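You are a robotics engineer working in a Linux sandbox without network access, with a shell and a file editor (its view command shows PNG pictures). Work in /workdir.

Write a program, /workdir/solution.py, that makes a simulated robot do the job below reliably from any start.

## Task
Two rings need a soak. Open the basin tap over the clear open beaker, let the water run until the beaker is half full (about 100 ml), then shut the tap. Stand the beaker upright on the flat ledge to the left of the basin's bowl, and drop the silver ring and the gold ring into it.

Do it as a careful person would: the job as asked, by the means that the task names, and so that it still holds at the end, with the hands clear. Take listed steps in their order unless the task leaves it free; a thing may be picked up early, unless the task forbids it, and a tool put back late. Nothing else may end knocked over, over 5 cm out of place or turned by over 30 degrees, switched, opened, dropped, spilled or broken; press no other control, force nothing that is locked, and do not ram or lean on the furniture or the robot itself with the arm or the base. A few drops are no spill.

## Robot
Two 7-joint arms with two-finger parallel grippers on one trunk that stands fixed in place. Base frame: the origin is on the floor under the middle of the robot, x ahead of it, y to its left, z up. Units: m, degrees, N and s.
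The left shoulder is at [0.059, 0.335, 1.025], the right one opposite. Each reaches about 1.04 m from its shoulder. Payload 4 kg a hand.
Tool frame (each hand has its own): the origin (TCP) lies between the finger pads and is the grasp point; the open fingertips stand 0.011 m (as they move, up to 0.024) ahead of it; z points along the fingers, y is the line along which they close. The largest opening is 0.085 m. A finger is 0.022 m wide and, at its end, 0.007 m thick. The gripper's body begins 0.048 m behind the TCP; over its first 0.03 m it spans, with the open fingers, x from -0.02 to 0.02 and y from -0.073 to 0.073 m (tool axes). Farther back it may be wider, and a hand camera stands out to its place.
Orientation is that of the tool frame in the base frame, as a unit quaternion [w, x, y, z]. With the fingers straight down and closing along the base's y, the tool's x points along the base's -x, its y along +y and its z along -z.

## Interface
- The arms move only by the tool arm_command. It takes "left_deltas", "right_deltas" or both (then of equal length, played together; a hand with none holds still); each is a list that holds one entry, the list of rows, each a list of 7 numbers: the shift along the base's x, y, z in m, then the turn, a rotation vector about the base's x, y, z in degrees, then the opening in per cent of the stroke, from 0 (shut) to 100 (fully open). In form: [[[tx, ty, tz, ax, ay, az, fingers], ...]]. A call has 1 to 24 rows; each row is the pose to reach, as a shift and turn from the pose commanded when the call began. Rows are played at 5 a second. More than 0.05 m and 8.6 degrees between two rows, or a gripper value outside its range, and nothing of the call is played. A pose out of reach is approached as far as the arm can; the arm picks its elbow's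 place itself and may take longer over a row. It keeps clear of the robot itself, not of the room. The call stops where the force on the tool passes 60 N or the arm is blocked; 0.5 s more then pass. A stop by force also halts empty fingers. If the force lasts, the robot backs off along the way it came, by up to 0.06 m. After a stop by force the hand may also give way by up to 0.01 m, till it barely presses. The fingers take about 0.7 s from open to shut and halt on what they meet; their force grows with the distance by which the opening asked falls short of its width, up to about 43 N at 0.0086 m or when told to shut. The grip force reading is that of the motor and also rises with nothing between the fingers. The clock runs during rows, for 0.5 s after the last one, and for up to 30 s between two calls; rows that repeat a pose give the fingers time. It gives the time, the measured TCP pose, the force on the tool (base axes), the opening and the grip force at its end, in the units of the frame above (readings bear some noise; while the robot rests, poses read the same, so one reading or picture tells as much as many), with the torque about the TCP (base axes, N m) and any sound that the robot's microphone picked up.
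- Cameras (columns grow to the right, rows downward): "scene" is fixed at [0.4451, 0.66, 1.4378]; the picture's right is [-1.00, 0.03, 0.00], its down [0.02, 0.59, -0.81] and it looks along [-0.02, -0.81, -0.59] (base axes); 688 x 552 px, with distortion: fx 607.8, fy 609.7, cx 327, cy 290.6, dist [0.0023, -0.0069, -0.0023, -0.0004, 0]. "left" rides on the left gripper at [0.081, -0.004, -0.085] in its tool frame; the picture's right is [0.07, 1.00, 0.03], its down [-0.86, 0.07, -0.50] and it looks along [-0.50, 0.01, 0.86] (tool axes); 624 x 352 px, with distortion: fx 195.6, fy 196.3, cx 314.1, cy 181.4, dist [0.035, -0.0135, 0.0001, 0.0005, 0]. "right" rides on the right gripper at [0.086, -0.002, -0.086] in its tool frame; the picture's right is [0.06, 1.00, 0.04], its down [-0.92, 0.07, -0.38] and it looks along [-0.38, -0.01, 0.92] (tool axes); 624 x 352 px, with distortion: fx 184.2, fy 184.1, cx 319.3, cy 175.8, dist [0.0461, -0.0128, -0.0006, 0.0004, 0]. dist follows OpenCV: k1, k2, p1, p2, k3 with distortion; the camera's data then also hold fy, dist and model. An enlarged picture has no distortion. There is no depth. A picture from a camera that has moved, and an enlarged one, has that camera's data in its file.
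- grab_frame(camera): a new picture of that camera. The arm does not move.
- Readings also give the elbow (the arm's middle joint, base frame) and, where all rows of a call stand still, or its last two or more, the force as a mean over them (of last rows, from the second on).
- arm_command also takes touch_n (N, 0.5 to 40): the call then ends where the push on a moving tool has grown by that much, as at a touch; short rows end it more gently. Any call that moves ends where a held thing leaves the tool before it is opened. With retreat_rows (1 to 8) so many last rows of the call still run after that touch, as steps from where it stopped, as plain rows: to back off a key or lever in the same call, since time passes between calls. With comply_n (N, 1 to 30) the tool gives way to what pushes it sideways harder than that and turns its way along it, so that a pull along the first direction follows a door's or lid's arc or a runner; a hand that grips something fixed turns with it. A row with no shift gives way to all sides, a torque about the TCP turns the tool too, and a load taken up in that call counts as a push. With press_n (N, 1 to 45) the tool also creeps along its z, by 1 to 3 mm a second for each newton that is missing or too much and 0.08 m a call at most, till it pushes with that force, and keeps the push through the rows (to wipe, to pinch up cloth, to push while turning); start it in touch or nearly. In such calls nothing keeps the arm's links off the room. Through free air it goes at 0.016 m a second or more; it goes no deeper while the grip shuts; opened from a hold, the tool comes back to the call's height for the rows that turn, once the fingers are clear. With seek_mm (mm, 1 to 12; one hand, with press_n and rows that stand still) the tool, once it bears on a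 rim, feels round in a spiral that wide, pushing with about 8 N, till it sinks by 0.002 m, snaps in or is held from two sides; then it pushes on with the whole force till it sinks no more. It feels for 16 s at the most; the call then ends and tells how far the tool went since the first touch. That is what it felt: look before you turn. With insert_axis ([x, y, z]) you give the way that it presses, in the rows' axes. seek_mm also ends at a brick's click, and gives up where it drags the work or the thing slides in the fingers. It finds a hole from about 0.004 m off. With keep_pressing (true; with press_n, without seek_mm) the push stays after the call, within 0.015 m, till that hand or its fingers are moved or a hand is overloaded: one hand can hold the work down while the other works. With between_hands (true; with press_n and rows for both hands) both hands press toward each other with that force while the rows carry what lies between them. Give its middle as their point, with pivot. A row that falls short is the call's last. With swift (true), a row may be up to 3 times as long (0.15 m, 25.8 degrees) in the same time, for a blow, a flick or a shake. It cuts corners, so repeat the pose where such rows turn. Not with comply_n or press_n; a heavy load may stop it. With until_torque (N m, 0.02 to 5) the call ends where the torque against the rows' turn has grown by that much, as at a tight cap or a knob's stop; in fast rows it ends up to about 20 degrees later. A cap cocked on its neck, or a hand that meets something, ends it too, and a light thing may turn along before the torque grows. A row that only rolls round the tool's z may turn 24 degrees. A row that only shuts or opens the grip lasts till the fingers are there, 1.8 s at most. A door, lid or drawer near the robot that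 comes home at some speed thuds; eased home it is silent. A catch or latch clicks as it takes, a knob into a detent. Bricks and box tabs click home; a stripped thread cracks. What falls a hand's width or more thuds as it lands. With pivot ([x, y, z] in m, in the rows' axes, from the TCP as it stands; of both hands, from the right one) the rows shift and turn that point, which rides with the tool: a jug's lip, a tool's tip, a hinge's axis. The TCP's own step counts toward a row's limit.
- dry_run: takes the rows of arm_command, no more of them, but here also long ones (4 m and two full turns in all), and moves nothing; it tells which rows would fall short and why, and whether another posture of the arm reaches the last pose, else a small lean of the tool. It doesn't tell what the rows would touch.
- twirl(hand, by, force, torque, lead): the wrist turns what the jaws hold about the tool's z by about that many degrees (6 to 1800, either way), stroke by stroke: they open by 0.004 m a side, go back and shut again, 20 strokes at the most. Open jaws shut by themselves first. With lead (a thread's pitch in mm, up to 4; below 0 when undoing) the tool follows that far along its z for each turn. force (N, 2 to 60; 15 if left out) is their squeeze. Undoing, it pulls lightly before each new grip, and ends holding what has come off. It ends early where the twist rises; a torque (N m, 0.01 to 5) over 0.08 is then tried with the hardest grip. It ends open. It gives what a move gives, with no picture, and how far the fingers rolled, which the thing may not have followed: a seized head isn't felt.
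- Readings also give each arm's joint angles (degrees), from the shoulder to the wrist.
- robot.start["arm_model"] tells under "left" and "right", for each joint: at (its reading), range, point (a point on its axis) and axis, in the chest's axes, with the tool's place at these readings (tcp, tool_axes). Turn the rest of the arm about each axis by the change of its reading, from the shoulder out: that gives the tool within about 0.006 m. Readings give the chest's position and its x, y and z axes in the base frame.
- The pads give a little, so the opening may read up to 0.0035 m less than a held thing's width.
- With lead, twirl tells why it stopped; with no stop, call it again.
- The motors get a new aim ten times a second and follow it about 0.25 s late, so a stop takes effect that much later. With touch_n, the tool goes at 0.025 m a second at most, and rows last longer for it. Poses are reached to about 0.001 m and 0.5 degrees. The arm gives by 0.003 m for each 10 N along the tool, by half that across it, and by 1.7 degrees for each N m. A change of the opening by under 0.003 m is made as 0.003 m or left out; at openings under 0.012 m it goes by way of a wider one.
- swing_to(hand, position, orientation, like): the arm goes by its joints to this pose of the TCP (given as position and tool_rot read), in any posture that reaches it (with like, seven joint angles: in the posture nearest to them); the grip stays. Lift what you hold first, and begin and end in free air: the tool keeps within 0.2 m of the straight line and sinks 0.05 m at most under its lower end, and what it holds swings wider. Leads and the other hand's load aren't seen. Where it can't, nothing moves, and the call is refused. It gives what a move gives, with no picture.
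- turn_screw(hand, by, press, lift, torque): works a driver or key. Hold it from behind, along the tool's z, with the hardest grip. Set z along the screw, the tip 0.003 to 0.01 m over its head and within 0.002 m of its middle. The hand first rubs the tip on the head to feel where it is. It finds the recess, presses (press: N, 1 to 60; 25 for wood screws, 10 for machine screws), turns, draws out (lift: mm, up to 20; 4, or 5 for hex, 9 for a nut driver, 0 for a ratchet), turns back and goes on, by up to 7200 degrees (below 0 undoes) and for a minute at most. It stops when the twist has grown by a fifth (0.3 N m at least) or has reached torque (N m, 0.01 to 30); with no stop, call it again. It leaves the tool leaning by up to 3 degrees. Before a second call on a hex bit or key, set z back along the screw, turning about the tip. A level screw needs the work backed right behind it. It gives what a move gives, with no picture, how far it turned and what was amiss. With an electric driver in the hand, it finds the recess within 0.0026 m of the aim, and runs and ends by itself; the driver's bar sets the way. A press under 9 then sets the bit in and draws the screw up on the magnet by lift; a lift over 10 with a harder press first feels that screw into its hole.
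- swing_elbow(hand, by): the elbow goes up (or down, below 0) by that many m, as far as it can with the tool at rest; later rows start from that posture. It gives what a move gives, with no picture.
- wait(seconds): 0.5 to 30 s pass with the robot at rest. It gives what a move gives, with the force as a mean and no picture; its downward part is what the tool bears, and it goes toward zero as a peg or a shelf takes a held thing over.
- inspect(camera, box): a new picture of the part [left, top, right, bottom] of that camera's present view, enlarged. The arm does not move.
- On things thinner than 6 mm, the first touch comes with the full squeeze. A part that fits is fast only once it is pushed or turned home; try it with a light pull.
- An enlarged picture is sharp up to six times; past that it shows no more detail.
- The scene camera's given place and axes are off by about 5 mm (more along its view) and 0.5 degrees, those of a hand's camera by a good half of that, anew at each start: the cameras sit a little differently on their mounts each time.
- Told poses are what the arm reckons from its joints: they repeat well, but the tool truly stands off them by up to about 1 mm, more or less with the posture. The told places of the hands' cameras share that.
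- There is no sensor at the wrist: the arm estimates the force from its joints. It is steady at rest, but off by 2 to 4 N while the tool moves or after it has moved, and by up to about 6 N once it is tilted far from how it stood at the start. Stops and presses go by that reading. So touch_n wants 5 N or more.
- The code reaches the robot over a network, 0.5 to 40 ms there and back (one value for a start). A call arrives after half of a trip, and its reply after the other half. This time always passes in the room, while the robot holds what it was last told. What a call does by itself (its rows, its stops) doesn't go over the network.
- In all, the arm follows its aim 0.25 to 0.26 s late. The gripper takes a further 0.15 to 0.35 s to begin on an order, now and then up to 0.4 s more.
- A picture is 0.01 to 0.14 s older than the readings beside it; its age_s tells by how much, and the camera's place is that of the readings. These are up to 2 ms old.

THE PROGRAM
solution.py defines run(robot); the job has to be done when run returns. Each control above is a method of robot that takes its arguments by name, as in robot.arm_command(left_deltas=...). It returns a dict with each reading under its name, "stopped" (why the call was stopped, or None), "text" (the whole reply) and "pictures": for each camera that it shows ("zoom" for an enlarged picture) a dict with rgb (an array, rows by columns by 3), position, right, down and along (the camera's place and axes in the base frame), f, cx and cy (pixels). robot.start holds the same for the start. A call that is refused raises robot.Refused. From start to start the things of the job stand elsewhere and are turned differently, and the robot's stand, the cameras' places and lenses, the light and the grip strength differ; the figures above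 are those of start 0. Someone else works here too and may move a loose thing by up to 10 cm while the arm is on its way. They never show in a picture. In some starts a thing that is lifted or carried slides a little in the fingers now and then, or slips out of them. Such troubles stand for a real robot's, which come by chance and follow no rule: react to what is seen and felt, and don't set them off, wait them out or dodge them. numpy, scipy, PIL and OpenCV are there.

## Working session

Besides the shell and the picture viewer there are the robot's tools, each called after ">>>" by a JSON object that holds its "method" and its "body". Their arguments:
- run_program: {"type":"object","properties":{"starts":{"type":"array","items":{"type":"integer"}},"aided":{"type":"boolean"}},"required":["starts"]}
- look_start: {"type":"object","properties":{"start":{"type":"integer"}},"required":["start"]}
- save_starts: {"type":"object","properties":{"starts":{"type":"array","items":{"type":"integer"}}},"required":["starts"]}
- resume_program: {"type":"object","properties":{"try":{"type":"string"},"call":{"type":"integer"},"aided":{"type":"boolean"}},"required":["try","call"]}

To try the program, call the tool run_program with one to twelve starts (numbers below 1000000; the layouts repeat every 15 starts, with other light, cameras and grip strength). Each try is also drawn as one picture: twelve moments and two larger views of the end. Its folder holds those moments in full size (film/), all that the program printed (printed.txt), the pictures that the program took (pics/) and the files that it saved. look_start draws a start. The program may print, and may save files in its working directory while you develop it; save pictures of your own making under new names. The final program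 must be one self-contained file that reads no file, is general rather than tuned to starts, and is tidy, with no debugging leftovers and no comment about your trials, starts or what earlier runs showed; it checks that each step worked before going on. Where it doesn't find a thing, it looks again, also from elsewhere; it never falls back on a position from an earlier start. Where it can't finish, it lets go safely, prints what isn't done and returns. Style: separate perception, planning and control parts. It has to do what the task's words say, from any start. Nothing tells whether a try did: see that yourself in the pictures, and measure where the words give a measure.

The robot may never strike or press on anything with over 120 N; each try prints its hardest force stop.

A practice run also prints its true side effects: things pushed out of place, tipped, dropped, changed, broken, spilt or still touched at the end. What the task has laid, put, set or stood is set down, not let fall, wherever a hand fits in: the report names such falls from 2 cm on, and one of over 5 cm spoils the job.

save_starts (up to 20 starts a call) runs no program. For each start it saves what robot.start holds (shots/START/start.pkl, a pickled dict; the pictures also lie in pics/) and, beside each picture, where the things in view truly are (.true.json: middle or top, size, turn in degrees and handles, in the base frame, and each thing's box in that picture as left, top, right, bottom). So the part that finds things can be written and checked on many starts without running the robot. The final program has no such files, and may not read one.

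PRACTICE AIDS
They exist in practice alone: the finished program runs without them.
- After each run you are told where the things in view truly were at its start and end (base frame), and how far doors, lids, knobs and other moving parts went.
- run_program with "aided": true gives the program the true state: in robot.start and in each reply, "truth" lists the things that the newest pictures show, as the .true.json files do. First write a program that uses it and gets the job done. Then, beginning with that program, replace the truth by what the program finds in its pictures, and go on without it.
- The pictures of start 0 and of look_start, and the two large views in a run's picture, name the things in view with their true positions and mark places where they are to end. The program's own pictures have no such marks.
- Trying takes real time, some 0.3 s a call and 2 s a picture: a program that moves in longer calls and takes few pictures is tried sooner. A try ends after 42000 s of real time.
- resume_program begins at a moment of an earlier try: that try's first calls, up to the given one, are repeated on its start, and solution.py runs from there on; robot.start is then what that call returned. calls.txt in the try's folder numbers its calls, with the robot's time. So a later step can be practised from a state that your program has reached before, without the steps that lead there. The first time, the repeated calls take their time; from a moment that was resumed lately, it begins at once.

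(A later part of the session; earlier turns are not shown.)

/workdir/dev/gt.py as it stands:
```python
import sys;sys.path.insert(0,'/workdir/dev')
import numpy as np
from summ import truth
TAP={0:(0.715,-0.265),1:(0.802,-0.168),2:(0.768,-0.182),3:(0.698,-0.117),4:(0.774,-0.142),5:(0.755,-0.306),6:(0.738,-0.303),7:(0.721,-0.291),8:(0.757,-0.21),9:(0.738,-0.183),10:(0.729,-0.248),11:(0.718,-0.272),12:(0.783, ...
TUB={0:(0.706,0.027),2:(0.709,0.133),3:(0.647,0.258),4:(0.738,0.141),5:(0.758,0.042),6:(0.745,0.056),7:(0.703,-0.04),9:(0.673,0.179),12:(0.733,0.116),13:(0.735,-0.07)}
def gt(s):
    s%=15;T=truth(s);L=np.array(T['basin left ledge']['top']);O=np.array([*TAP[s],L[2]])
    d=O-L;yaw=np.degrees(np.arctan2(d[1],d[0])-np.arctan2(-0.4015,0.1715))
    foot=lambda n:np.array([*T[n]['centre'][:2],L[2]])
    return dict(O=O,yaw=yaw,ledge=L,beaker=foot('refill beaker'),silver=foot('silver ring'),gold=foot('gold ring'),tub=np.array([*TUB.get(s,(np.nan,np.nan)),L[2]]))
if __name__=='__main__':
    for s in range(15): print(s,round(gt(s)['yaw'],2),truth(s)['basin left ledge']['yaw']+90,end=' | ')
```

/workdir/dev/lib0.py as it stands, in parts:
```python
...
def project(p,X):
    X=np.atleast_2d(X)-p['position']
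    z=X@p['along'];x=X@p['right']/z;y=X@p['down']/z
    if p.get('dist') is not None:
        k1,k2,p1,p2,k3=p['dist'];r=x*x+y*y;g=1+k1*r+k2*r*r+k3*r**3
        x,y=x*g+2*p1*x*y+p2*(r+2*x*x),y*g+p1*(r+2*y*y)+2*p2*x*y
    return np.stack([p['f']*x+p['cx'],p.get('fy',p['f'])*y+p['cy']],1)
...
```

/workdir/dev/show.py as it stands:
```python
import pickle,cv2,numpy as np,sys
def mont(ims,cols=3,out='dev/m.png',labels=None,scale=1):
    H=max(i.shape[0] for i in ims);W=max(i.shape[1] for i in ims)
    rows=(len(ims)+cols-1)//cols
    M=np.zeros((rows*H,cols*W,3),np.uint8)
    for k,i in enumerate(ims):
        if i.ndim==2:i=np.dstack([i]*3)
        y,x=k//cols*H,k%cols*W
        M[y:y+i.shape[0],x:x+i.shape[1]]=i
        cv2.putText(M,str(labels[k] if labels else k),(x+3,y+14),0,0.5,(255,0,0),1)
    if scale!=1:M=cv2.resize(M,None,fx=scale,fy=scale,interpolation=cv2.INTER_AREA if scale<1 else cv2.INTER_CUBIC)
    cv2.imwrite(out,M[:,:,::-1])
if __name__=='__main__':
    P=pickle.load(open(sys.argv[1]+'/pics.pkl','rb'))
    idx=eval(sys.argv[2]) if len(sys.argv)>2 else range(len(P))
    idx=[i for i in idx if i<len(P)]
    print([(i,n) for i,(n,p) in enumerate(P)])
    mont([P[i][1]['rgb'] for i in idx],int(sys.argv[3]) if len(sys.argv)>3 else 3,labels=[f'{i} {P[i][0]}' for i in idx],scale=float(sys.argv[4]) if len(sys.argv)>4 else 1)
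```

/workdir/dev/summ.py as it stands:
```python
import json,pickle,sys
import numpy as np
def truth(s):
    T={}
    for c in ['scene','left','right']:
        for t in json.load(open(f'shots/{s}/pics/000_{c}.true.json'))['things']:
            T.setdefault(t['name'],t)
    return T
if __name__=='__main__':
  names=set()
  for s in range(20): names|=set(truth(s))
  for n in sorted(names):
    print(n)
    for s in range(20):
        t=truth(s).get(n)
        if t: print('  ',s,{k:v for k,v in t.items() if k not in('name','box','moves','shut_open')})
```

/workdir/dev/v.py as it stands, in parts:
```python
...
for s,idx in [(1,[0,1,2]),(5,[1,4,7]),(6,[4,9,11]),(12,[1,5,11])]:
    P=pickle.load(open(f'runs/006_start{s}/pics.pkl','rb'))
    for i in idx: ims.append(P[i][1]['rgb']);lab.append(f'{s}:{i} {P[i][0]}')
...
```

View /workdir/dev/m.png

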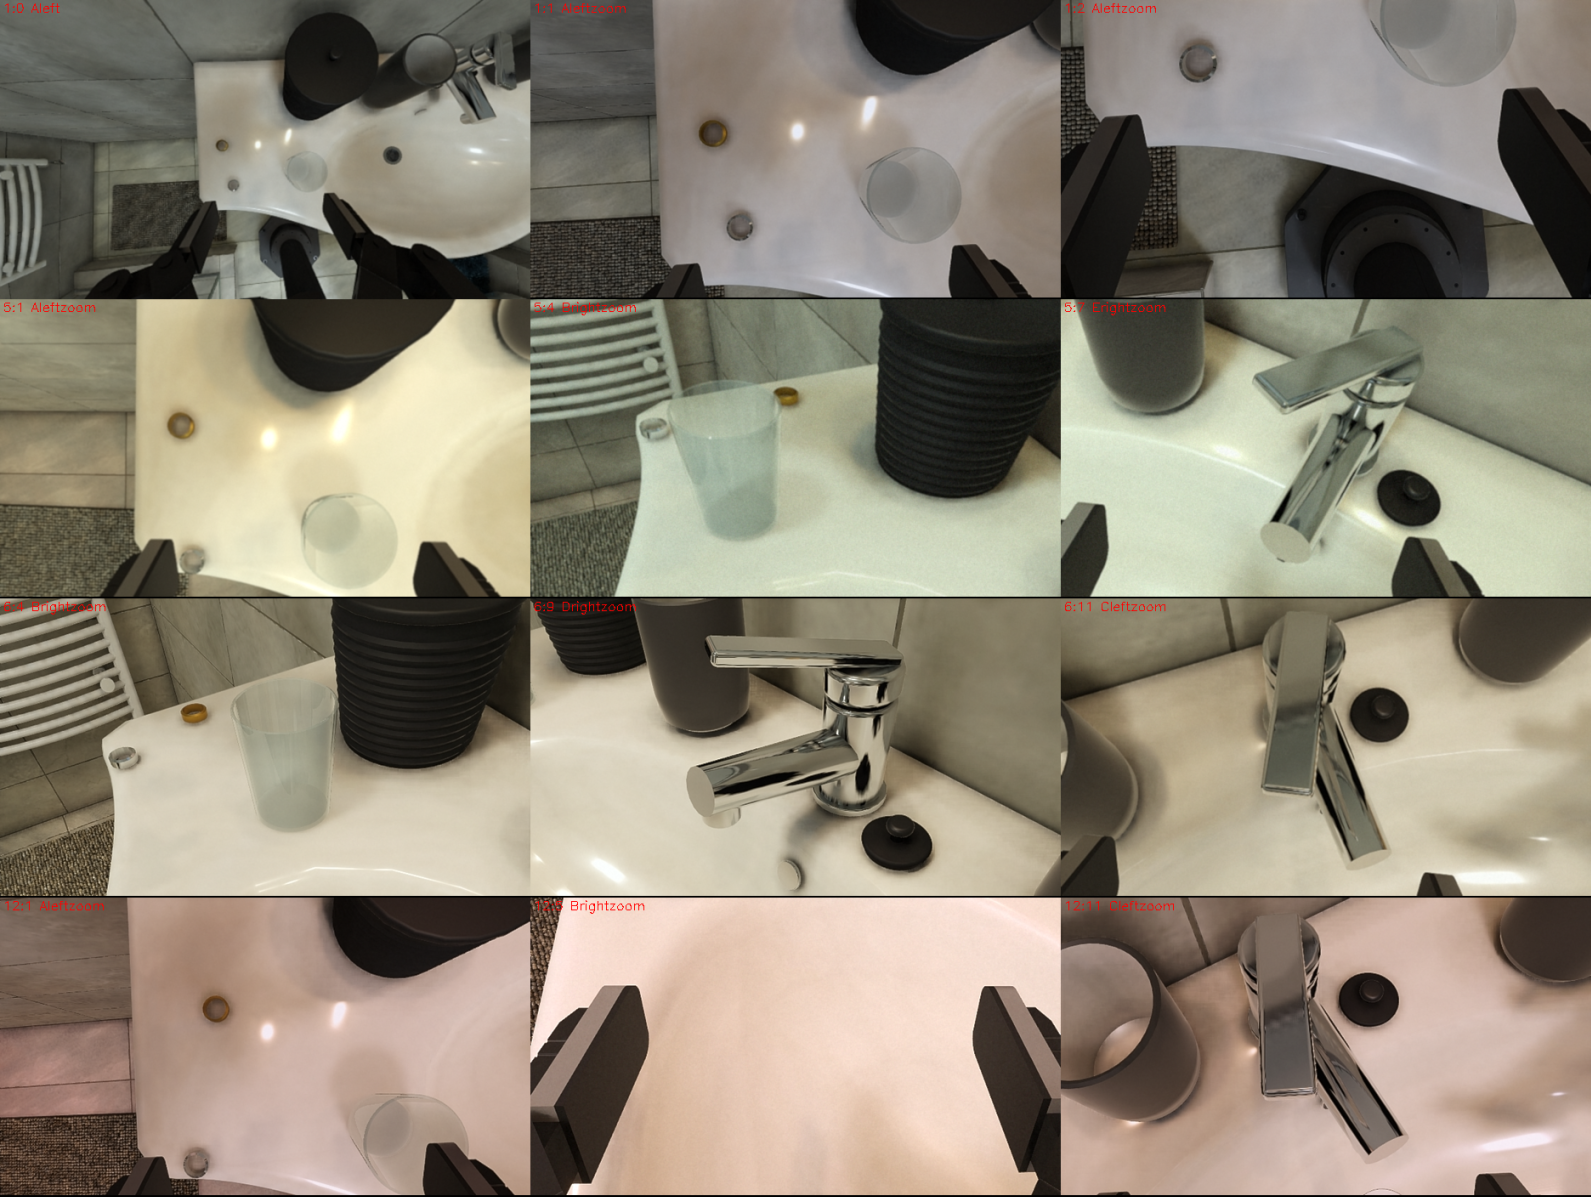

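```bash
cd /workdir && mkdir -p src && cat > src/a_geometry.py <<'E'
# ---------------------------------------------------------------- geometry

X, Y, Z = np.eye(3)


def vec(*values):
    return np.array(values, float)


def unit(v):
    return v / (np.linalg.norm(v, axis=-1, keepdims=True) + 1e-12)


def turn(axis, degrees):
    return Rotation.from_rotvec(np.asarray(axis) * np.radians(degrees)).as_matrix()


def flat_distance(a, b):
    return np.linalg.norm((np.asarray(a) - b)[..., :2], axis=-1)


def grid(*axes):
    """All combinations of the given coordinates, one to a row."""
    return np.stack(np.meshgrid(*axes, indexing="ij"), -1).reshape(-1, len(axes)).astype(float)


def span(half, step):
    return np.arange(-half, half + step / 2, step)


class Pose:
    """A position and a rotation matrix; also a frame that other points are given in."""

    def __init__(self, position, rotation):
        self.p = np.asarray(position, float)
        self.r = rotation

    def to_world(self, points):
        return np.asarray(points, float) @ self.r.T + self.p

    def to_local(self, points):
        return (np.asarray(points, float) - self.p) @ self.r

    def shifted(self, offset):
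        return Pose(self.p + offset, self.r)

    def backed(self, distance):
        """The same pose, drawn back along its own z."""
        return self.shifted(-distance * self.r[:, 2])

    def turned_about(self, point, axis, degrees):
        rotation = turn(axis, degrees)
        return Pose(point + rotation @ (self.p - point), rotation @ self.r)


# An outline is an array (..., n, 2, 3): n points on a thing's edges, each paired
# with a second point a little farther along the same edge.

def join(*outlines):
    return np.concatenate(outlines, axis=-3)


def line(a, b, count):
    share = ((np.arange(count) + 0.5) / count)[:, None, None] + vec(0, 0.01)[:, None]
    a, b = np.asarray(a, float)[..., None, None, :], np.asarray(b, float)[..., None, None, :]
    return a + share * (b - a)


def arc(centre, radius, axis, toward, count, half_angle=180.0):
    """Part of a circle round `axis`, whose middle lies in the direction `toward`."""
    side = unit(np.cross(axis, toward))
    front = unit(np.cross(side, axis))
    angle = np.radians(half_angle * ((2 * np.arange(count) + 1) / count - 1))
    angle = angle[:, None, None] + vec(-0.005, 0.005)[:, None]
    ring = np.cos(angle) * front[..., None, None, :] + np.sin(angle) * side[..., None, None, :]
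    return np.asarray(centre, float)[..., None, None, :] + radius * ring


def tube_sides(a, b, radius_a, radius_b, eye, count):
    """The two lines along which a cone from a to b is seen to end, from `eye`."""
    length = np.linalg.norm(b - a, axis=-1, keepdims=True)
    axis = (b - a) / length
    along = np.sum((eye - a) * axis, -1, keepdims=True)
    out = eye - a - along * axis
    radius_at_eye = radius_a + (radius_b - radius_a) * along / length
    cos = np.clip(radius_at_eye / (np.linalg.norm(out, axis=-1, keepdims=True) + 1e-9), -1, 1)
    front = unit(out) * cos
    side = np.cross(axis, unit(out)) * np.sqrt(1 - cos ** 2)
    return join(*[line(a + radius_a * way, b + radius_b * way, count)
                  for way in (front + side, front - side)])


E
cat > dev/core.py <<'E'
import numpy as np, cv2, pickle, sys
from scipy.spatial.transform import Rotation
from scipy.optimize import minimize
sys.path.insert(0,'/workdir/dev')
from gt import gt
from show import mont
np.set_printoptions(precision=1,suppress=True,linewidth=200)
exec(open('/workdir/src/a_geometry.py').read())
class View:
    def __init__(self, picture, correction=0.0):
        self.rgb = np.asarray(picture["rgb"])
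        self.eye = np.asarray(picture["position"], float) + correction
        self.axes = np.array([picture["right"], picture["down"], picture["along"]], float)
        self.focal = vec(picture["f"], picture.get("fy", picture["f"]))
        self.centre = vec(picture["cx"], picture["cy"])
        self.distortion = picture.get("dist")
        self.size = vec(self.rgb.shape[1], self.rgb.shape[0])
        self.log = np.log(self.rgb.astype(np.float32) + 20.0)
        self._edges = {}
    def project(self, points):
        local = (np.asarray(points, float) - self.eye) @ self.axes.T
        flat = local[..., :2] / np.maximum(local[..., 2:], 1e-4)
        if self.distortion is not None:
            k1, k2, p1, p2, k3 = self.distortion
            x, y = flat[..., 0], flat[..., 1]
            r2 = x * x + y * y
            gain = 1 + r2 * (k1 + r2 * (k2 + r2 * k3))
            flat = np.stack([x * gain + 2 * p1 * x * y + p2 * (r2 + 2 * x * x),
                             y * gain + p1 * (r2 + 2 * y * y) + 2 * p2 * x * y], -1)
            flat = np.where(r2[..., None] < 3.0, flat, 99.0)
        return np.clip(flat * self.focal + self.centre, -3e4, 3e4)
    @staticmethod
    def sample(image, pixels):
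        table = pixels.reshape(-1, pixels.shape[-2], 2).astype(np.float32)
        values = cv2.remap(image, table, None, cv2.INTER_LINEAR, borderValue=0)
        return values.reshape(pixels.shape[:-1] + image.shape[2:])
    def edges(self, blur):
        if 0 not in self._edges:
            smooth = cv2.GaussianBlur(self.log, (0, 0), 0.9)
            gx, gy = cv2.Sobel(smooth, -1, 1, 0), cv2.Sobel(smooth, -1, 0, 1)
            xx, yy, xy = [cv2.GaussianBlur((a * b).sum(2), (0, 0), 0.9)
                          for a, b in ((gx, gx), (gy, gy), (gx, gy))]
            grain = 6 * np.percentile(xx + yy, 30) + 1e-3
            scale = cv2.dilate(xx + yy, np.ones((5, 5))) + grain
            self._edges[0] = (np.dstack([xx - yy, 2 * xy]) / scale[..., None]).astype(np.float32)
        if blur not in self._edges:
            self._edges[blur] = cv2.GaussianBlur(self._edges[0], (0, 0), blur) * float(np.hypot(1, blur / 1.3))
        return self._edges[blur]
    def match(self, outline, blur=0):
        pixels = self.project(outline)
        tx, ty = np.moveaxis(unit(pixels[..., 1, :] - pixels[..., 0, :]), -1, 0)
        field = self.sample(self.edges(blur), pixels[..., 0, :])
        return (field[..., 0] * (ty * ty - tx * tx) - field[..., 1] * 2 * tx * ty).mean(-1)
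def climb(score, start, steps):
    steps = np.asarray(steps, float)
    simplex = np.vstack([np.zeros(len(steps)), np.eye(len(steps))])
    best = minimize(lambda v: -score(start + v * steps), simplex[0], method="Nelder-Mead",
                    options={"initial_simplex": simplex, "xatol": 0.03, "fatol": 1e-4,'adaptive':True,'maxfev':3000})
    return start + best.x * steps, -best.fun
def draw(v,o,im=None,col=(255,0,0)):
    im=v.rgb.copy() if im is None else im
    for u in v.project(o[...,0,:]).reshape(-1,2): cv2.circle(im,(int(round(u[0])),int(round(u[1]))),1,col,-1)
    return im
E
cat > dev/f1.py <<'E'
from core import *
S=[1,2,3,4,5,6,7,9,11,12,13,19]
def fingers(w,g):
    top,bot,tip,rear,th,gap=g;o=[]
    for s in(1,-1):
        i,u=s*(w/2+gap),s*(w/2+gap+th)
        o+=[line((top,i,rear),(top,i,tip-0.003),10),line((top,u,rear),(top,u,tip-0.003),10),line((bot,i,rear),(bot,i,tip-0.004),8),line((top-0.004,i,tip),(bot+0.004,i,tip),6),line((top,i,tip-0.0015),(top,u,tip-0.0015),5)[1:-1]]
    return join(*o)
g=vec(0.011,-0.011,0.011,-0.024,0.007,0.0)
D=[]
for s in S:
    P=pickle.load(open(f'runs/006_start{s}/pics.pkl','rb'))
    for i in(2,5): D.append((s,View(P[i][1]),Pose(*P[i][1]['tool']),P[i][1]['width']))
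G=grid(span(.008,.001),span(.008,.001),span(.008,.002))
def fit(v,T,w,g):
    o=fingers(w,g);sc=v.match(T.to_world(o-G[:,None,None]),2);d=G[sc.argmax()]
    return climb(lambda d:v.match(T.to_world(o-d),0),climb(lambda d:v.match(T.to_world(o-d),1.5),d,[.001]*3)[0],[.0005]*3)
for it in range(3):
    R=[fit(v,T,w,g) for s,v,T,w in D];ds=np.array([r[0] for r in R])
    print(g*1000,np.mean([r[1] for r in R]),ds.mean(0)*1000,ds.std(0)*1000)
    def f(h):
        return np.mean([v.match(T.to_world(fingers(w,np.insert(h,3,g[3]))-d),1) for (s,v,T,w),d in zip(D,ds)])
    if it<2:g=np.insert(climb(f,np.delete(g,3),[.0005]*5)[0],3,g[3])
for (s,v,T,w),r in zip(D,R):print(s,r[0]*1000,round(r[1],2),end=' | ')
pickle.dump({(d[0],'left' if k%2==0 else 'right'):r[0] for k,(d,r) in enumerate(zip(D,R))},open('dev/cal.pkl','wb'))
mont([draw(v,T.to_world(fingers(w,g)-r[0])) for (s,v,T,w),r in list(zip(D,R))[18:20]],2)
E
time python3 dev/f1.py
```

```text
[ 11. -11.  11. -24.   7.   0.] 0.5077886477605102 [ 0.5 -1.2  0.2] [2.  1.9 3.6]
[ 10.9 -10.8  11.1 -24.    6.8   0.1] 0.5908724735115483 [ 0.2 -1.1  0.7] [2.  2.2 3.9]
[ 11.  -10.7  11.1 -24.    6.7   0.1] 0.5967815597003863 [ 0.2 -1.1  0.6] [2.  2.2 3.9]
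1 [-0.8  0.1  6.2] 0.53 | 1 [-3.2 -2.3  1.8] 0.67 | 2 [0.5 0.6 6.5] 0.51 | 2 [-0.3 -4.8 -1.1] 0.6 | 3 [ 0.4  2.7 -3.7] 0.65 | 3 [ 0.8 -2.3 -1.3] 0.57 | 4 [0.6 1.9 3.6] 0.59 | 4 [-1.1 -0.3 -0. ] 0.67 | 5 [ 0.4 -0.1  3.4] 0.6 | 5 [-3.1 -4.1  4.7] 0.42 | 6 [ 3.6  1.2 -4.6] 0.67 | 6 [ 0.7 -2.   0.7] 0.68 | 7 [-0.1 -3.8 -0.1] 0.54 | 7 [ 1.2 -0.1 -2.3] 0.66 | 9 [-1.1 -2.4  0.7] 0.53 | 9 [-1.5 -1.9 -3.4] 0.64 | 11 [-2.6  0.1  4.9] 0.52 | 11 [ 3.  -1.  -4.2] 0.72 | 12 [-1.5  4.3  7.2] 0.42 | 12 [ 0.2 -3.7 -0.7] 0.62 | 13 [ 0.5 -2.9  6.6] 0.51 | 13 [ 0.7 -1.4 -5.9] 0.73 | 19 [ 1.7 -1.  -0.1] 0.62 | 19 [ 5.8 -2.8 -4.6] 0.67 | 
real	0m6.216s
user	0m5.931s
sys	0m0.402s
```

View /workdir/dev/m.png

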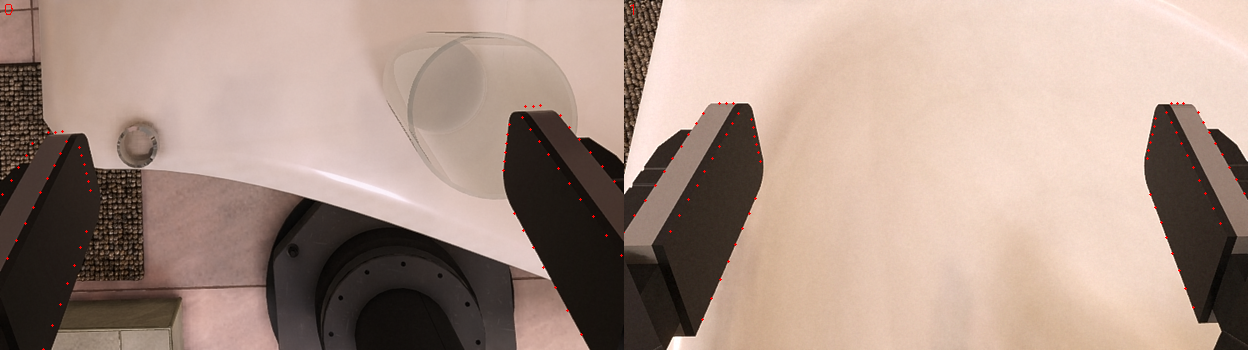

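```bash
cd /workdir && python3 - <<'E'
s=open('dev/f1.py').read()
s=s.replace("top,bot,tip,rear,th,gap=g","top,bot,tip,rear,th,gap,rub=g")
s=s.replace("o+=[line((top,i,rear),(top,i,tip-0.003),10)","m=i+s*rub\n        o+=[line((top,m,rear),(top,m,tip-0.003),10)")
s=s.replace("line((top,i,tip-0.0015),(top,u,tip-0.0015),5)[1:-1]","line((top,m,tip-0.0015),(top,u-s*0.001,tip-0.0015),6)")
s=s.replace("0.007,0.0)","0.007,0.0,0.002)").replace("in zip(D,ds)])","in list(zip(D,ds))[1::2]])").replace("range(3):","range(4):").replace("it<2","it<3")
open('dev/f1.py','w').write(s)
E
python3 dev/f1.py
cat > dev/f2.py <<'E'
from core import *
S=[1,2,3,4,5,6,7,9,11,12,13,19]
cal=pickle.load(open('dev/cal.pkl','rb'))
def views(s,idx,use=1):
    P=pickle.load(open(f'runs/006_start{s}/pics.pkl','rb'))
    return [View(P[i][1],use*P[i][1]['tool'][1]@cal[s,'left' if 'left' in P[i][0] else 'right']) for i in idx]
names='rb rf zf sx sz sr s0z s0r et ax az ar tip tz rear rz lw lt ly wall'.split()
g0=vec(.019,.023,.002,-.114,.067,.013,.047,.016,.01,-.1056,.043,.0095,.086,.1155,-.017,.098,.0115,.007,.024,.065)
def tap(eye,g):
    rb,rf,zf,sx,sz,sr,s0z,s0r,et,ax,az,ar,tip,tz,rear,rz,lw,lt,ly,wall=g
    a,b=vec(-.03,0,s0z),vec(sx,0,sz)
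    R=turn(Z,-ly*1000);L=lambda r,w,z:R@vec(-r,w,z)
    o=[tube_sides(vec(0,0,.008),vec(0,0,.09),rb,rb,eye,10),arc(vec(0,0,zf),rf,Z,eye,10,90),tube_sides(a,b,s0r,sr,eye,14),arc(b,sr,vec(-1,0,et*17)/np.hypot(1,et*17),Z,16),
       arc(vec(ax,0,az),ar,Z,eye-vec(ax,0,0),6,80),tube_sides(vec(ax,0,az),vec(ax,0,az+.008),ar,ar,eye,2),line((wall,-.12,0),(wall,.12,0),16)]
    side=np.sign((R.T@eye)[1])
    for w in(lw,-lw):o.append(line(L(rear,w,rz),L(tip,w,tz),14))
    o+=[line(L(tip,lw,tz),L(tip,-lw,tz),6),line(L(tip,lw,tz-lt),L(tip,-lw,tz-lt),6),line(L(rear,lw,rz),L(rear,-lw,rz),6),line(L(rear,side*lw,rz-lt),L(tip,side*lw,tz-lt),14)[4:]]
    return join(*o)
if __name__=='__main__':
    D=[(s,views(s,[7,9,11]),Pose(gt(s)['O'],turn(Z,gt(s)['yaw']))) for s in S]
    def sc(V,F,g,blur):return np.mean([v.match(F.to_world(tap(F.to_local(v.eye),g)),blur) for v in V])
    mv=lambda F,d:Pose(F.p+d[:3],turn(Z,d[3]*1000)@F.r)
    g=g0
    for it in range(3):
        ds=[]
        for s,V,F in D:
            d=np.zeros(4)
            for blur in(3,1):d,q=climb(lambda d:sc(V,mv(F,d),g,blur),d,[.001*blur]*3+[.0005])
            ds.append(d)
            if it==2:print(s,d*1000,round(q,2))
        ds=np.array(ds);print('mean',ds.mean(0)*1000,ds.std(0)*1000)
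        if it==2:break
        ds-=ds.mean(0)
        for k in list(range(len(g)))*1:
            c=g[k]+span(.002,.0005)*(3 if names[k]=='et' else 1)
            q=[np.mean([sc(V,mv(F,d),np.r_[g[:k],x,g[k+1:]],1) for (s,V,F),d in zip(D,ds)]) for x in c]
            g[k]=c[np.argmax(q)]
        print(dict(zip(names,g.round(4).tolist())))
    s,V,F=D[5];F=mv(F,ds[5])
    mont([draw(v,F.to_world(tap(F.to_local(v.eye),g))) for v in V],3)
E
time python3 dev/f2.py
```

```text
[ 11. -11.  11. -24.   7.   0.   2.] 0.5828192354750789 [ 0.9 -1.2  0.3] [2.  1.9 3.4]
mean [ 0.1 -0.4  1.6 -0.4] [0.8 0.8 1.3 0.3]
{'rb': 0.021, 'rf': 0.025, 'zf': 0.001, 'sx': -0.115, 'sz': 0.0655, 'sr': 0.012, 's0z': 0.046, 's0r': 0.0145, 'et': 0.016, 'ax': -0.1046, 'az': 0.043, 'ar': 0.0095, 'tip': 0.085, 'tz': 0.1175, 'rear': -0.0185, 'rz': 0.099, 'lw': 0.0115, 'lt': 0.005, 'ly': 0.024, 'wall': 0.0665}
mean [ 0.2  0.3 -0.3  0. ] [0.6 0.7 1.3 0.2]
{'rb': 0.021, 'rf': 0.025, 'zf': 0.001, 'sx': -0.1145, 'sz': 0.0655, 'sr': 0.012, 's0z': 0.0455, 's0r': 0.0145, 'et': 0.0175, 'ax': -0.1046, 'az': 0.043, 'ar': 0.0095, 'tip': 0.0855, 'tz': 0.1175, 'rear': -0.0175, 'rz': 0.099, 'lw': 0.0115, 'lt': 0.005, 'ly': 0.024, 'wall': 0.0665}
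1 [-0.7  0.   0.5  0.3] 0.42
2 [ 1.1 -0.3  1.7  0.3] 0.41
3 [ 0.3  0.5 -0.4 -0.3] 0.43
4 [ 0.1 -0.1 -1.7 -0.3] 0.44
5 [ 0.9  0.8 -1.5 -0.2] 0.44
6 [-0.2 -0.2  1.1 -0. ] 0.44
7 [-1.   0.7  1.  -0.1] 0.42
9 [ 0.2 -0.9 -1.1 -0.4] 0.42
11 [-0.1  2.1 -0.3  0.1] 0.39
12 [-0.9 -0.3  1.9 -0. ] 0.38
13 [ 0.3  0.2 -1.9  0.1] 0.42
19 [-0.1  0.7 -0.4 -0. ] 0.45
mean [-0.   0.3 -0.1 -0.1] [0.6 0.7 1.3 0.2]Traceback (most recent call last):
  File "/workdir/dev/f1.py", line 24, in <module>
    if it<3:g=np.insert(climb(f,np.delete(g,3),[.0005]*5)[0],3,g[3])
                        ~~~~~^^^^^^^^^^^^^^^^^^^^^^^^^^^^
  File "/workdir/dev/core.py", line 57, in climb
    best = minimize(lambda v: -score(start + v * steps), simplex[0], method="Nelder-Mead",
                    options={"initial_simplex": simplex, "xatol": 0.03, "fatol": 1e-4,'adaptive':True,'maxfev':3000})
    res = _minimize_neldermead(fun, x0, args, callback, bounds=bounds,
                               **options)
    fsim[k] = func(sim[k])
              ~~~~^^^^^^^^
    fx = function(np.copy(x), *(wrapper_args + args))
  File "/workdir/dev/core.py", line 57, in <lambda>
    best = minimize(lambda v: -score(start + v * steps), simplex[0], method="Nelder-Mead",
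                                     ~~~~~~^~~~~~~~~~~
ValueError: operands could not be broadcast together with shapes (6,) (5,) 

real	0m20.467s
user	0m20.355s
sys	0m0.231s
```

View /workdir/dev/m.png

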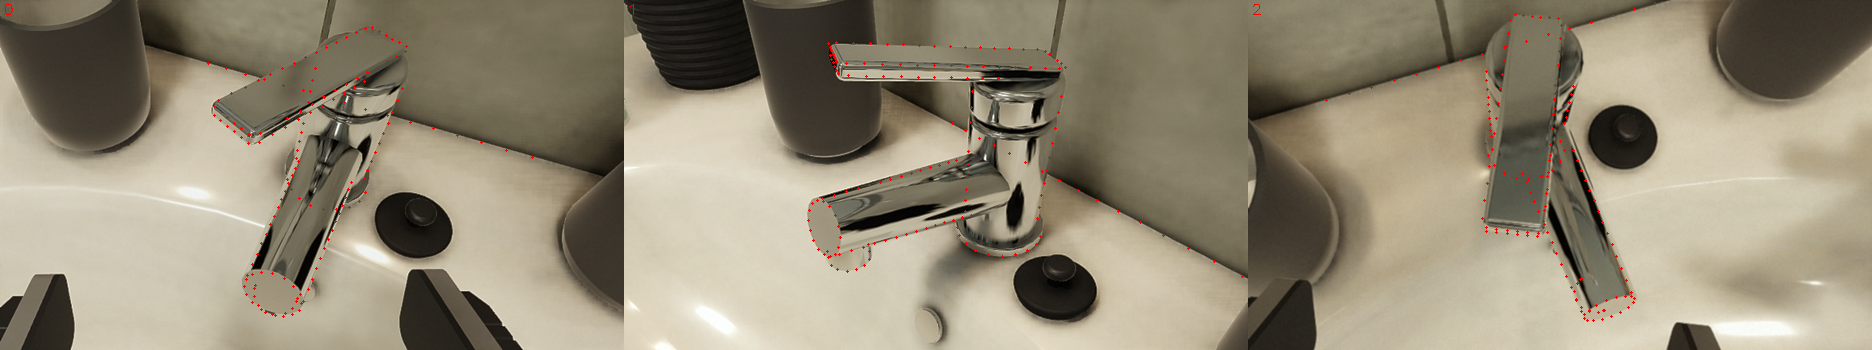

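```bash
cd /workdir && sed -i 's/\[.0005\]\*5/[.0005]*6/' dev/f1.py && python3 dev/f1.py; echo
sed -i 's/^g0=.*/g0=vec(.0205,.0245,.001,-.1145,.0665,.0135,.047,.0155,.012,-.105,.043,.0095,.085,.117,-.0175,.099,.0115,.0085,.024,.0665)/' dev/f2.py; python3 dev/f2.py | grep -v '^[0-9]'; sed 's/use=1/use=0/' dev/f2.py > dev/f2b.py; python3 dev/f2b.py | tail -1
cat > dev/f3.py <<'E'
from f2 import *
def beaker(foot,eye,g):
    rt,rb,h,w=g;top=foot+h*Z
    return join(arc(top,rt,Z,eye-top,32),arc(foot,rb,Z,eye-foot,12,85),tube_sides(foot,top,rb,rt,eye,12))
def ring(foot,eye,g):
    ro,ri,h,h0=g;top=foot+h*Z
    return join(arc(top,ro,Z,foot-eye,12,90),arc(foot+h0*Z,ro,Z,eye-foot,12,90),arc(foot+.008*Z,ri,Z,eye-foot,12,90))
def tub(foot,eye,g):
    rl,hl,rb,rt=g
    return join(arc(foot+hl*Z,rl,Z,foot-eye,20,100),arc(foot,rb,Z,eye-foot,16,75),tube_sides(foot,foot+.1*Z,rb,rt,eye,10))
for name,f,g,idx in[('beaker',beaker,vec(.0325,.027,.08,.002),[1,4]),('gold',ring,vec(.012,.0095,.007,.001),[1]),('silver',ring,vec(.0115,.0095,.007,.001),[1]),('tub',tub,vec(.067,.11,.05,.062),[0,1,3,4])]:
    D=[(s,views(s,idx),gt(s)[name]) for s in S if np.isfinite(gt(s)[name][0])]
    sc=lambda V,p,g,blur:np.mean([v.match(f(p,v.eye,g),blur) for v in V])
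    for it in range(4):
        ds=[];qs=[]
        for s,V,p in D:
            d=np.zeros(2)
            for blur in(2,0):d,q=climb(lambda d:sc(V,p+np.r_[d,0],g,blur),d,[.001]*2)
            ds.append(d);qs.append(round(float(q),2))
        for k in range(len(g)):
            c=g[k]+span(.002,.00025)
            g[k]=c[np.argmax([np.mean([sc(V,p+np.r_[d,0],np.r_[g[:k],x,g[k+1:]],0.7) for (s,V,p),d in zip(D,ds)]) for x in c])]
    print(name,g*1000,np.mean(ds,0)*1000,np.std(ds,0)*1000,qs)
E
time python3 dev/f3.py
```

```text
[ 11. -11.  11. -24.   7.   0.   2.] 0.5828192354750789 [ 0.9 -1.2  0.3] [2.  1.9 3.4]
[ 10.7  -9.9  11.1 -24.    7.4  -0.2   2.3] 0.7320569395789631 [ 0.8 -1.1  0.4] [1.9 2.1 3.6]
[ 10.7  -9.9  11.2 -24.    7.5  -0.2   2.3] 0.7335408010509864 [ 0.8 -1.1  0.4] [1.9 2.1 3.6]
[ 10.7  -9.9  11.2 -24.    7.5  -0.2   2.3] 0.7335408010509864 [ 0.8 -1.1  0.4] [1.9 2.1 3.6]
1 [-0.3  0.   5.4] 0.68 | 1 [-2.7 -2.3  2.6] 0.79 | 2 [1.  0.6 5.3] 0.66 | 2 [ 0.1 -4.8 -0.6] 0.68 | 3 [ 0.8  2.7 -3.2] 0.71 | 3 [ 1.3 -2.3 -2.2] 0.85 | 4 [1.1 1.9 2.4] 0.73 | 4 [-0.6 -0.3  0.5] 0.81 | 5 [ 0.9 -0.1  3.8] 0.63 | 5 [-1.5 -3.5  2.3] 0.78 | 6 [ 4.   1.3 -4.9] 0.66 | 6 [ 1.2 -2.  -0.1] 0.71 | 7 [ 0.4 -3.8  0.7] 0.69 | 7 [ 1.6 -0.1 -1.6] 0.84 | 9 [-0.7 -2.4 -0.1] 0.66 | 9 [-1.1 -1.9 -2.6] 0.79 | 11 [-2.2  0.1  5.5] 0.61 | 11 [ 3.4 -0.9 -3.6] 0.86 | 12 [0.2 3.5 6.1] 0.61 | 12 [ 0.6 -3.7 -1.4] 0.85 | 13 [ 1.  -2.9  6. ] 0.57 | 13 [ 1.2 -1.4 -5.4] 0.86 | 19 [ 2.1 -1.   0.8] 0.7 | 19 [ 6.2 -2.8 -5. ] 0.86 | 
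mean [ 0.2  0.2  0.2 -0.1] [0.6 0.6 1.3 0.3]
{'rb': 0.021, 'rf': 0.0245, 'zf': 0.001, 'sx': -0.1145, 'sz': 0.066, 'sr': 0.0125, 's0z': 0.047, 's0r': 0.0145, 'et': 0.015, 'ax': -0.1045, 'az': 0.0435, 'ar': 0.0095, 'tip': 0.083, 'tz': 0.118, 'rear': -0.0175, 'rz': 0.0995, 'lw': 0.0115, 'lt': 0.0065, 'ly': 0.024, 'wall': 0.067}
mean [ 0.2  0.1  0.  -0.1] [0.6 0.7 1.3 0.3]
{'rb': 0.021, 'rf': 0.0245, 'zf': 0.001, 'sx': -0.1145, 'sz': 0.0665, 'sr': 0.0125, 's0z': 0.0465, 's0r': 0.014, 'et': 0.015, 'ax': -0.1045, 'az': 0.044, 'ar': 0.01, 'tip': 0.085, 'tz': 0.118, 'rear': -0.0175, 'rz': 0.1, 'lw': 0.0115, 'lt': 0.0065, 'ly': 0.024, 'wall': 0.0675}
mean [ 0.1  0.2 -0.2 -0.1] [0.6 0.7 1.2 0.3]
mean [-0.2 -0.5  0.3 -0.1] [1.7 1.9 2.8 0.6]
beaker [32.8 27.5 81.  -6. ] [0.8 1. ] [0.7 0.7] [0.5, 0.17, 0.54, 0.49, 0.46, 0.48, 0.41, 0.42, 0.26, 0.36, 0.48, 0.5]
gold [11.8 12.5  8.2  2.5] [ 0.9 -0.3] [1.1 0.9] [0.84, 0.82, 0.81, 0.83, 0.82, 0.8, 0.82, 0.77, 0.82, 0.84, 0.79, 0.82]
silver [11.  11.8  8.2  5.2] [ 4.4 -1.6] [1.9 2. ] [0.45, 0.47, 0.49, 0.61, 0.56, 0.49, 0.48, 0.47, 0.67, 0.54, 0.5, 0.6]
tub [ 68.8 115.2  51.5  62.5] [-2.4  1.9] [1.1 1.7] [0.37, 0.41, 0.42, 0.43, 0.33, 0.39, 0.47, 0.38, 0.36, 0.39]
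real	0m13.290s
user	0m13.206s
sys	0m0.252s
```

```bash
cd /workdir && cat > dev/v.py <<'E'
from f2 import *
exec(open('dev/f3.py').read().split('for name')[0])
rows=[]
for n in['silver','gold']:
    r=[]
    for s in S:
        v=views(s,[1])[0];c=gt(s)[n]+.006*Z
        G=grid(span(.025,.0004)[::-1],span(.025,.0004)[::-1],[0]).reshape(126,126,3)+c
        im=v.sample(v.rgb,v.project(G));cv2.circle(im,(62,62),1,(255,0,0),-1);r.append(im)
    rows.append(np.hstack(r))
ims=[]
for s in[2,11]:
    for v in views(s,[1,4]):
        u=v.project(gt(s)['beaker']+.04*Z).astype(int)
        im=draw(v,beaker(gt(s)['beaker'],v.eye,(.0328,.0275,.081,0)))
        ims.append(cv2.resize(cv2.getRectSubPix(im,(189,189),(float(u[0]),float(u[1]))),(378,378)))
cv2.imwrite('dev/m.png',np.vstack(rows+[np.hstack(ims)])[:,:,::-1])
E
PYTHONPATH=dev python3 dev/v.py
```

```text
Traceback (most recent call last):
  File "/workdir/dev/v.py", line 1, in <module>
    from f2 import *
  File "/workdir/dev/f2.py", line 1, in <module>
    from core import *
  File "/workdir/dev/core.py", line 1, in <module>
    import numpy as np, cv2, pickle, sys
ModuleNotFoundError: No module named 'cv2'
```

View /workdir/dev/m.png

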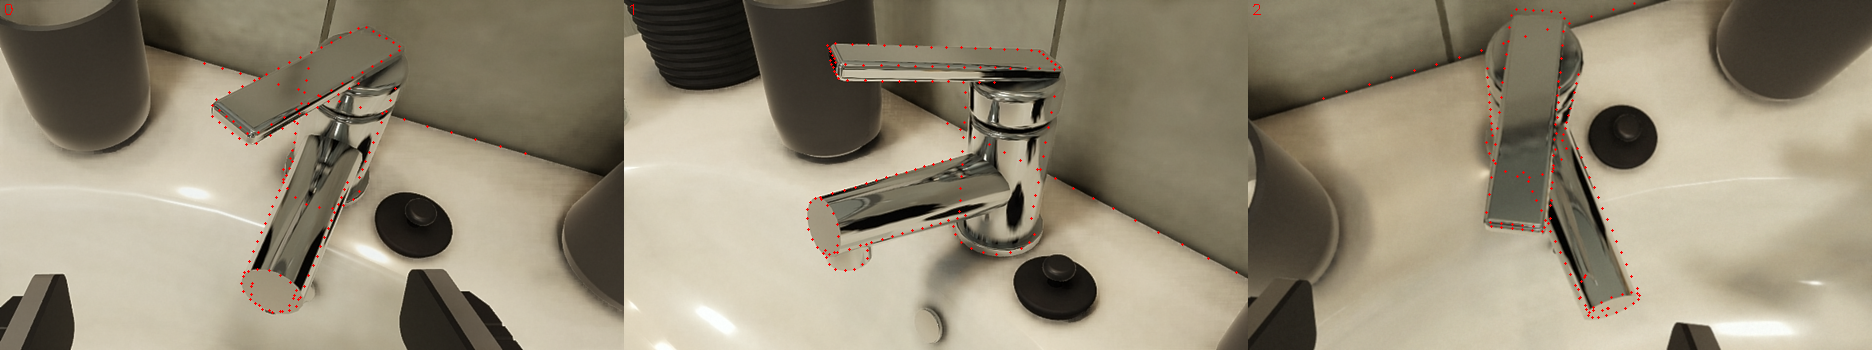

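```bash
cd /workdir && python3 dev/v.py
```

```text
(no output)
```

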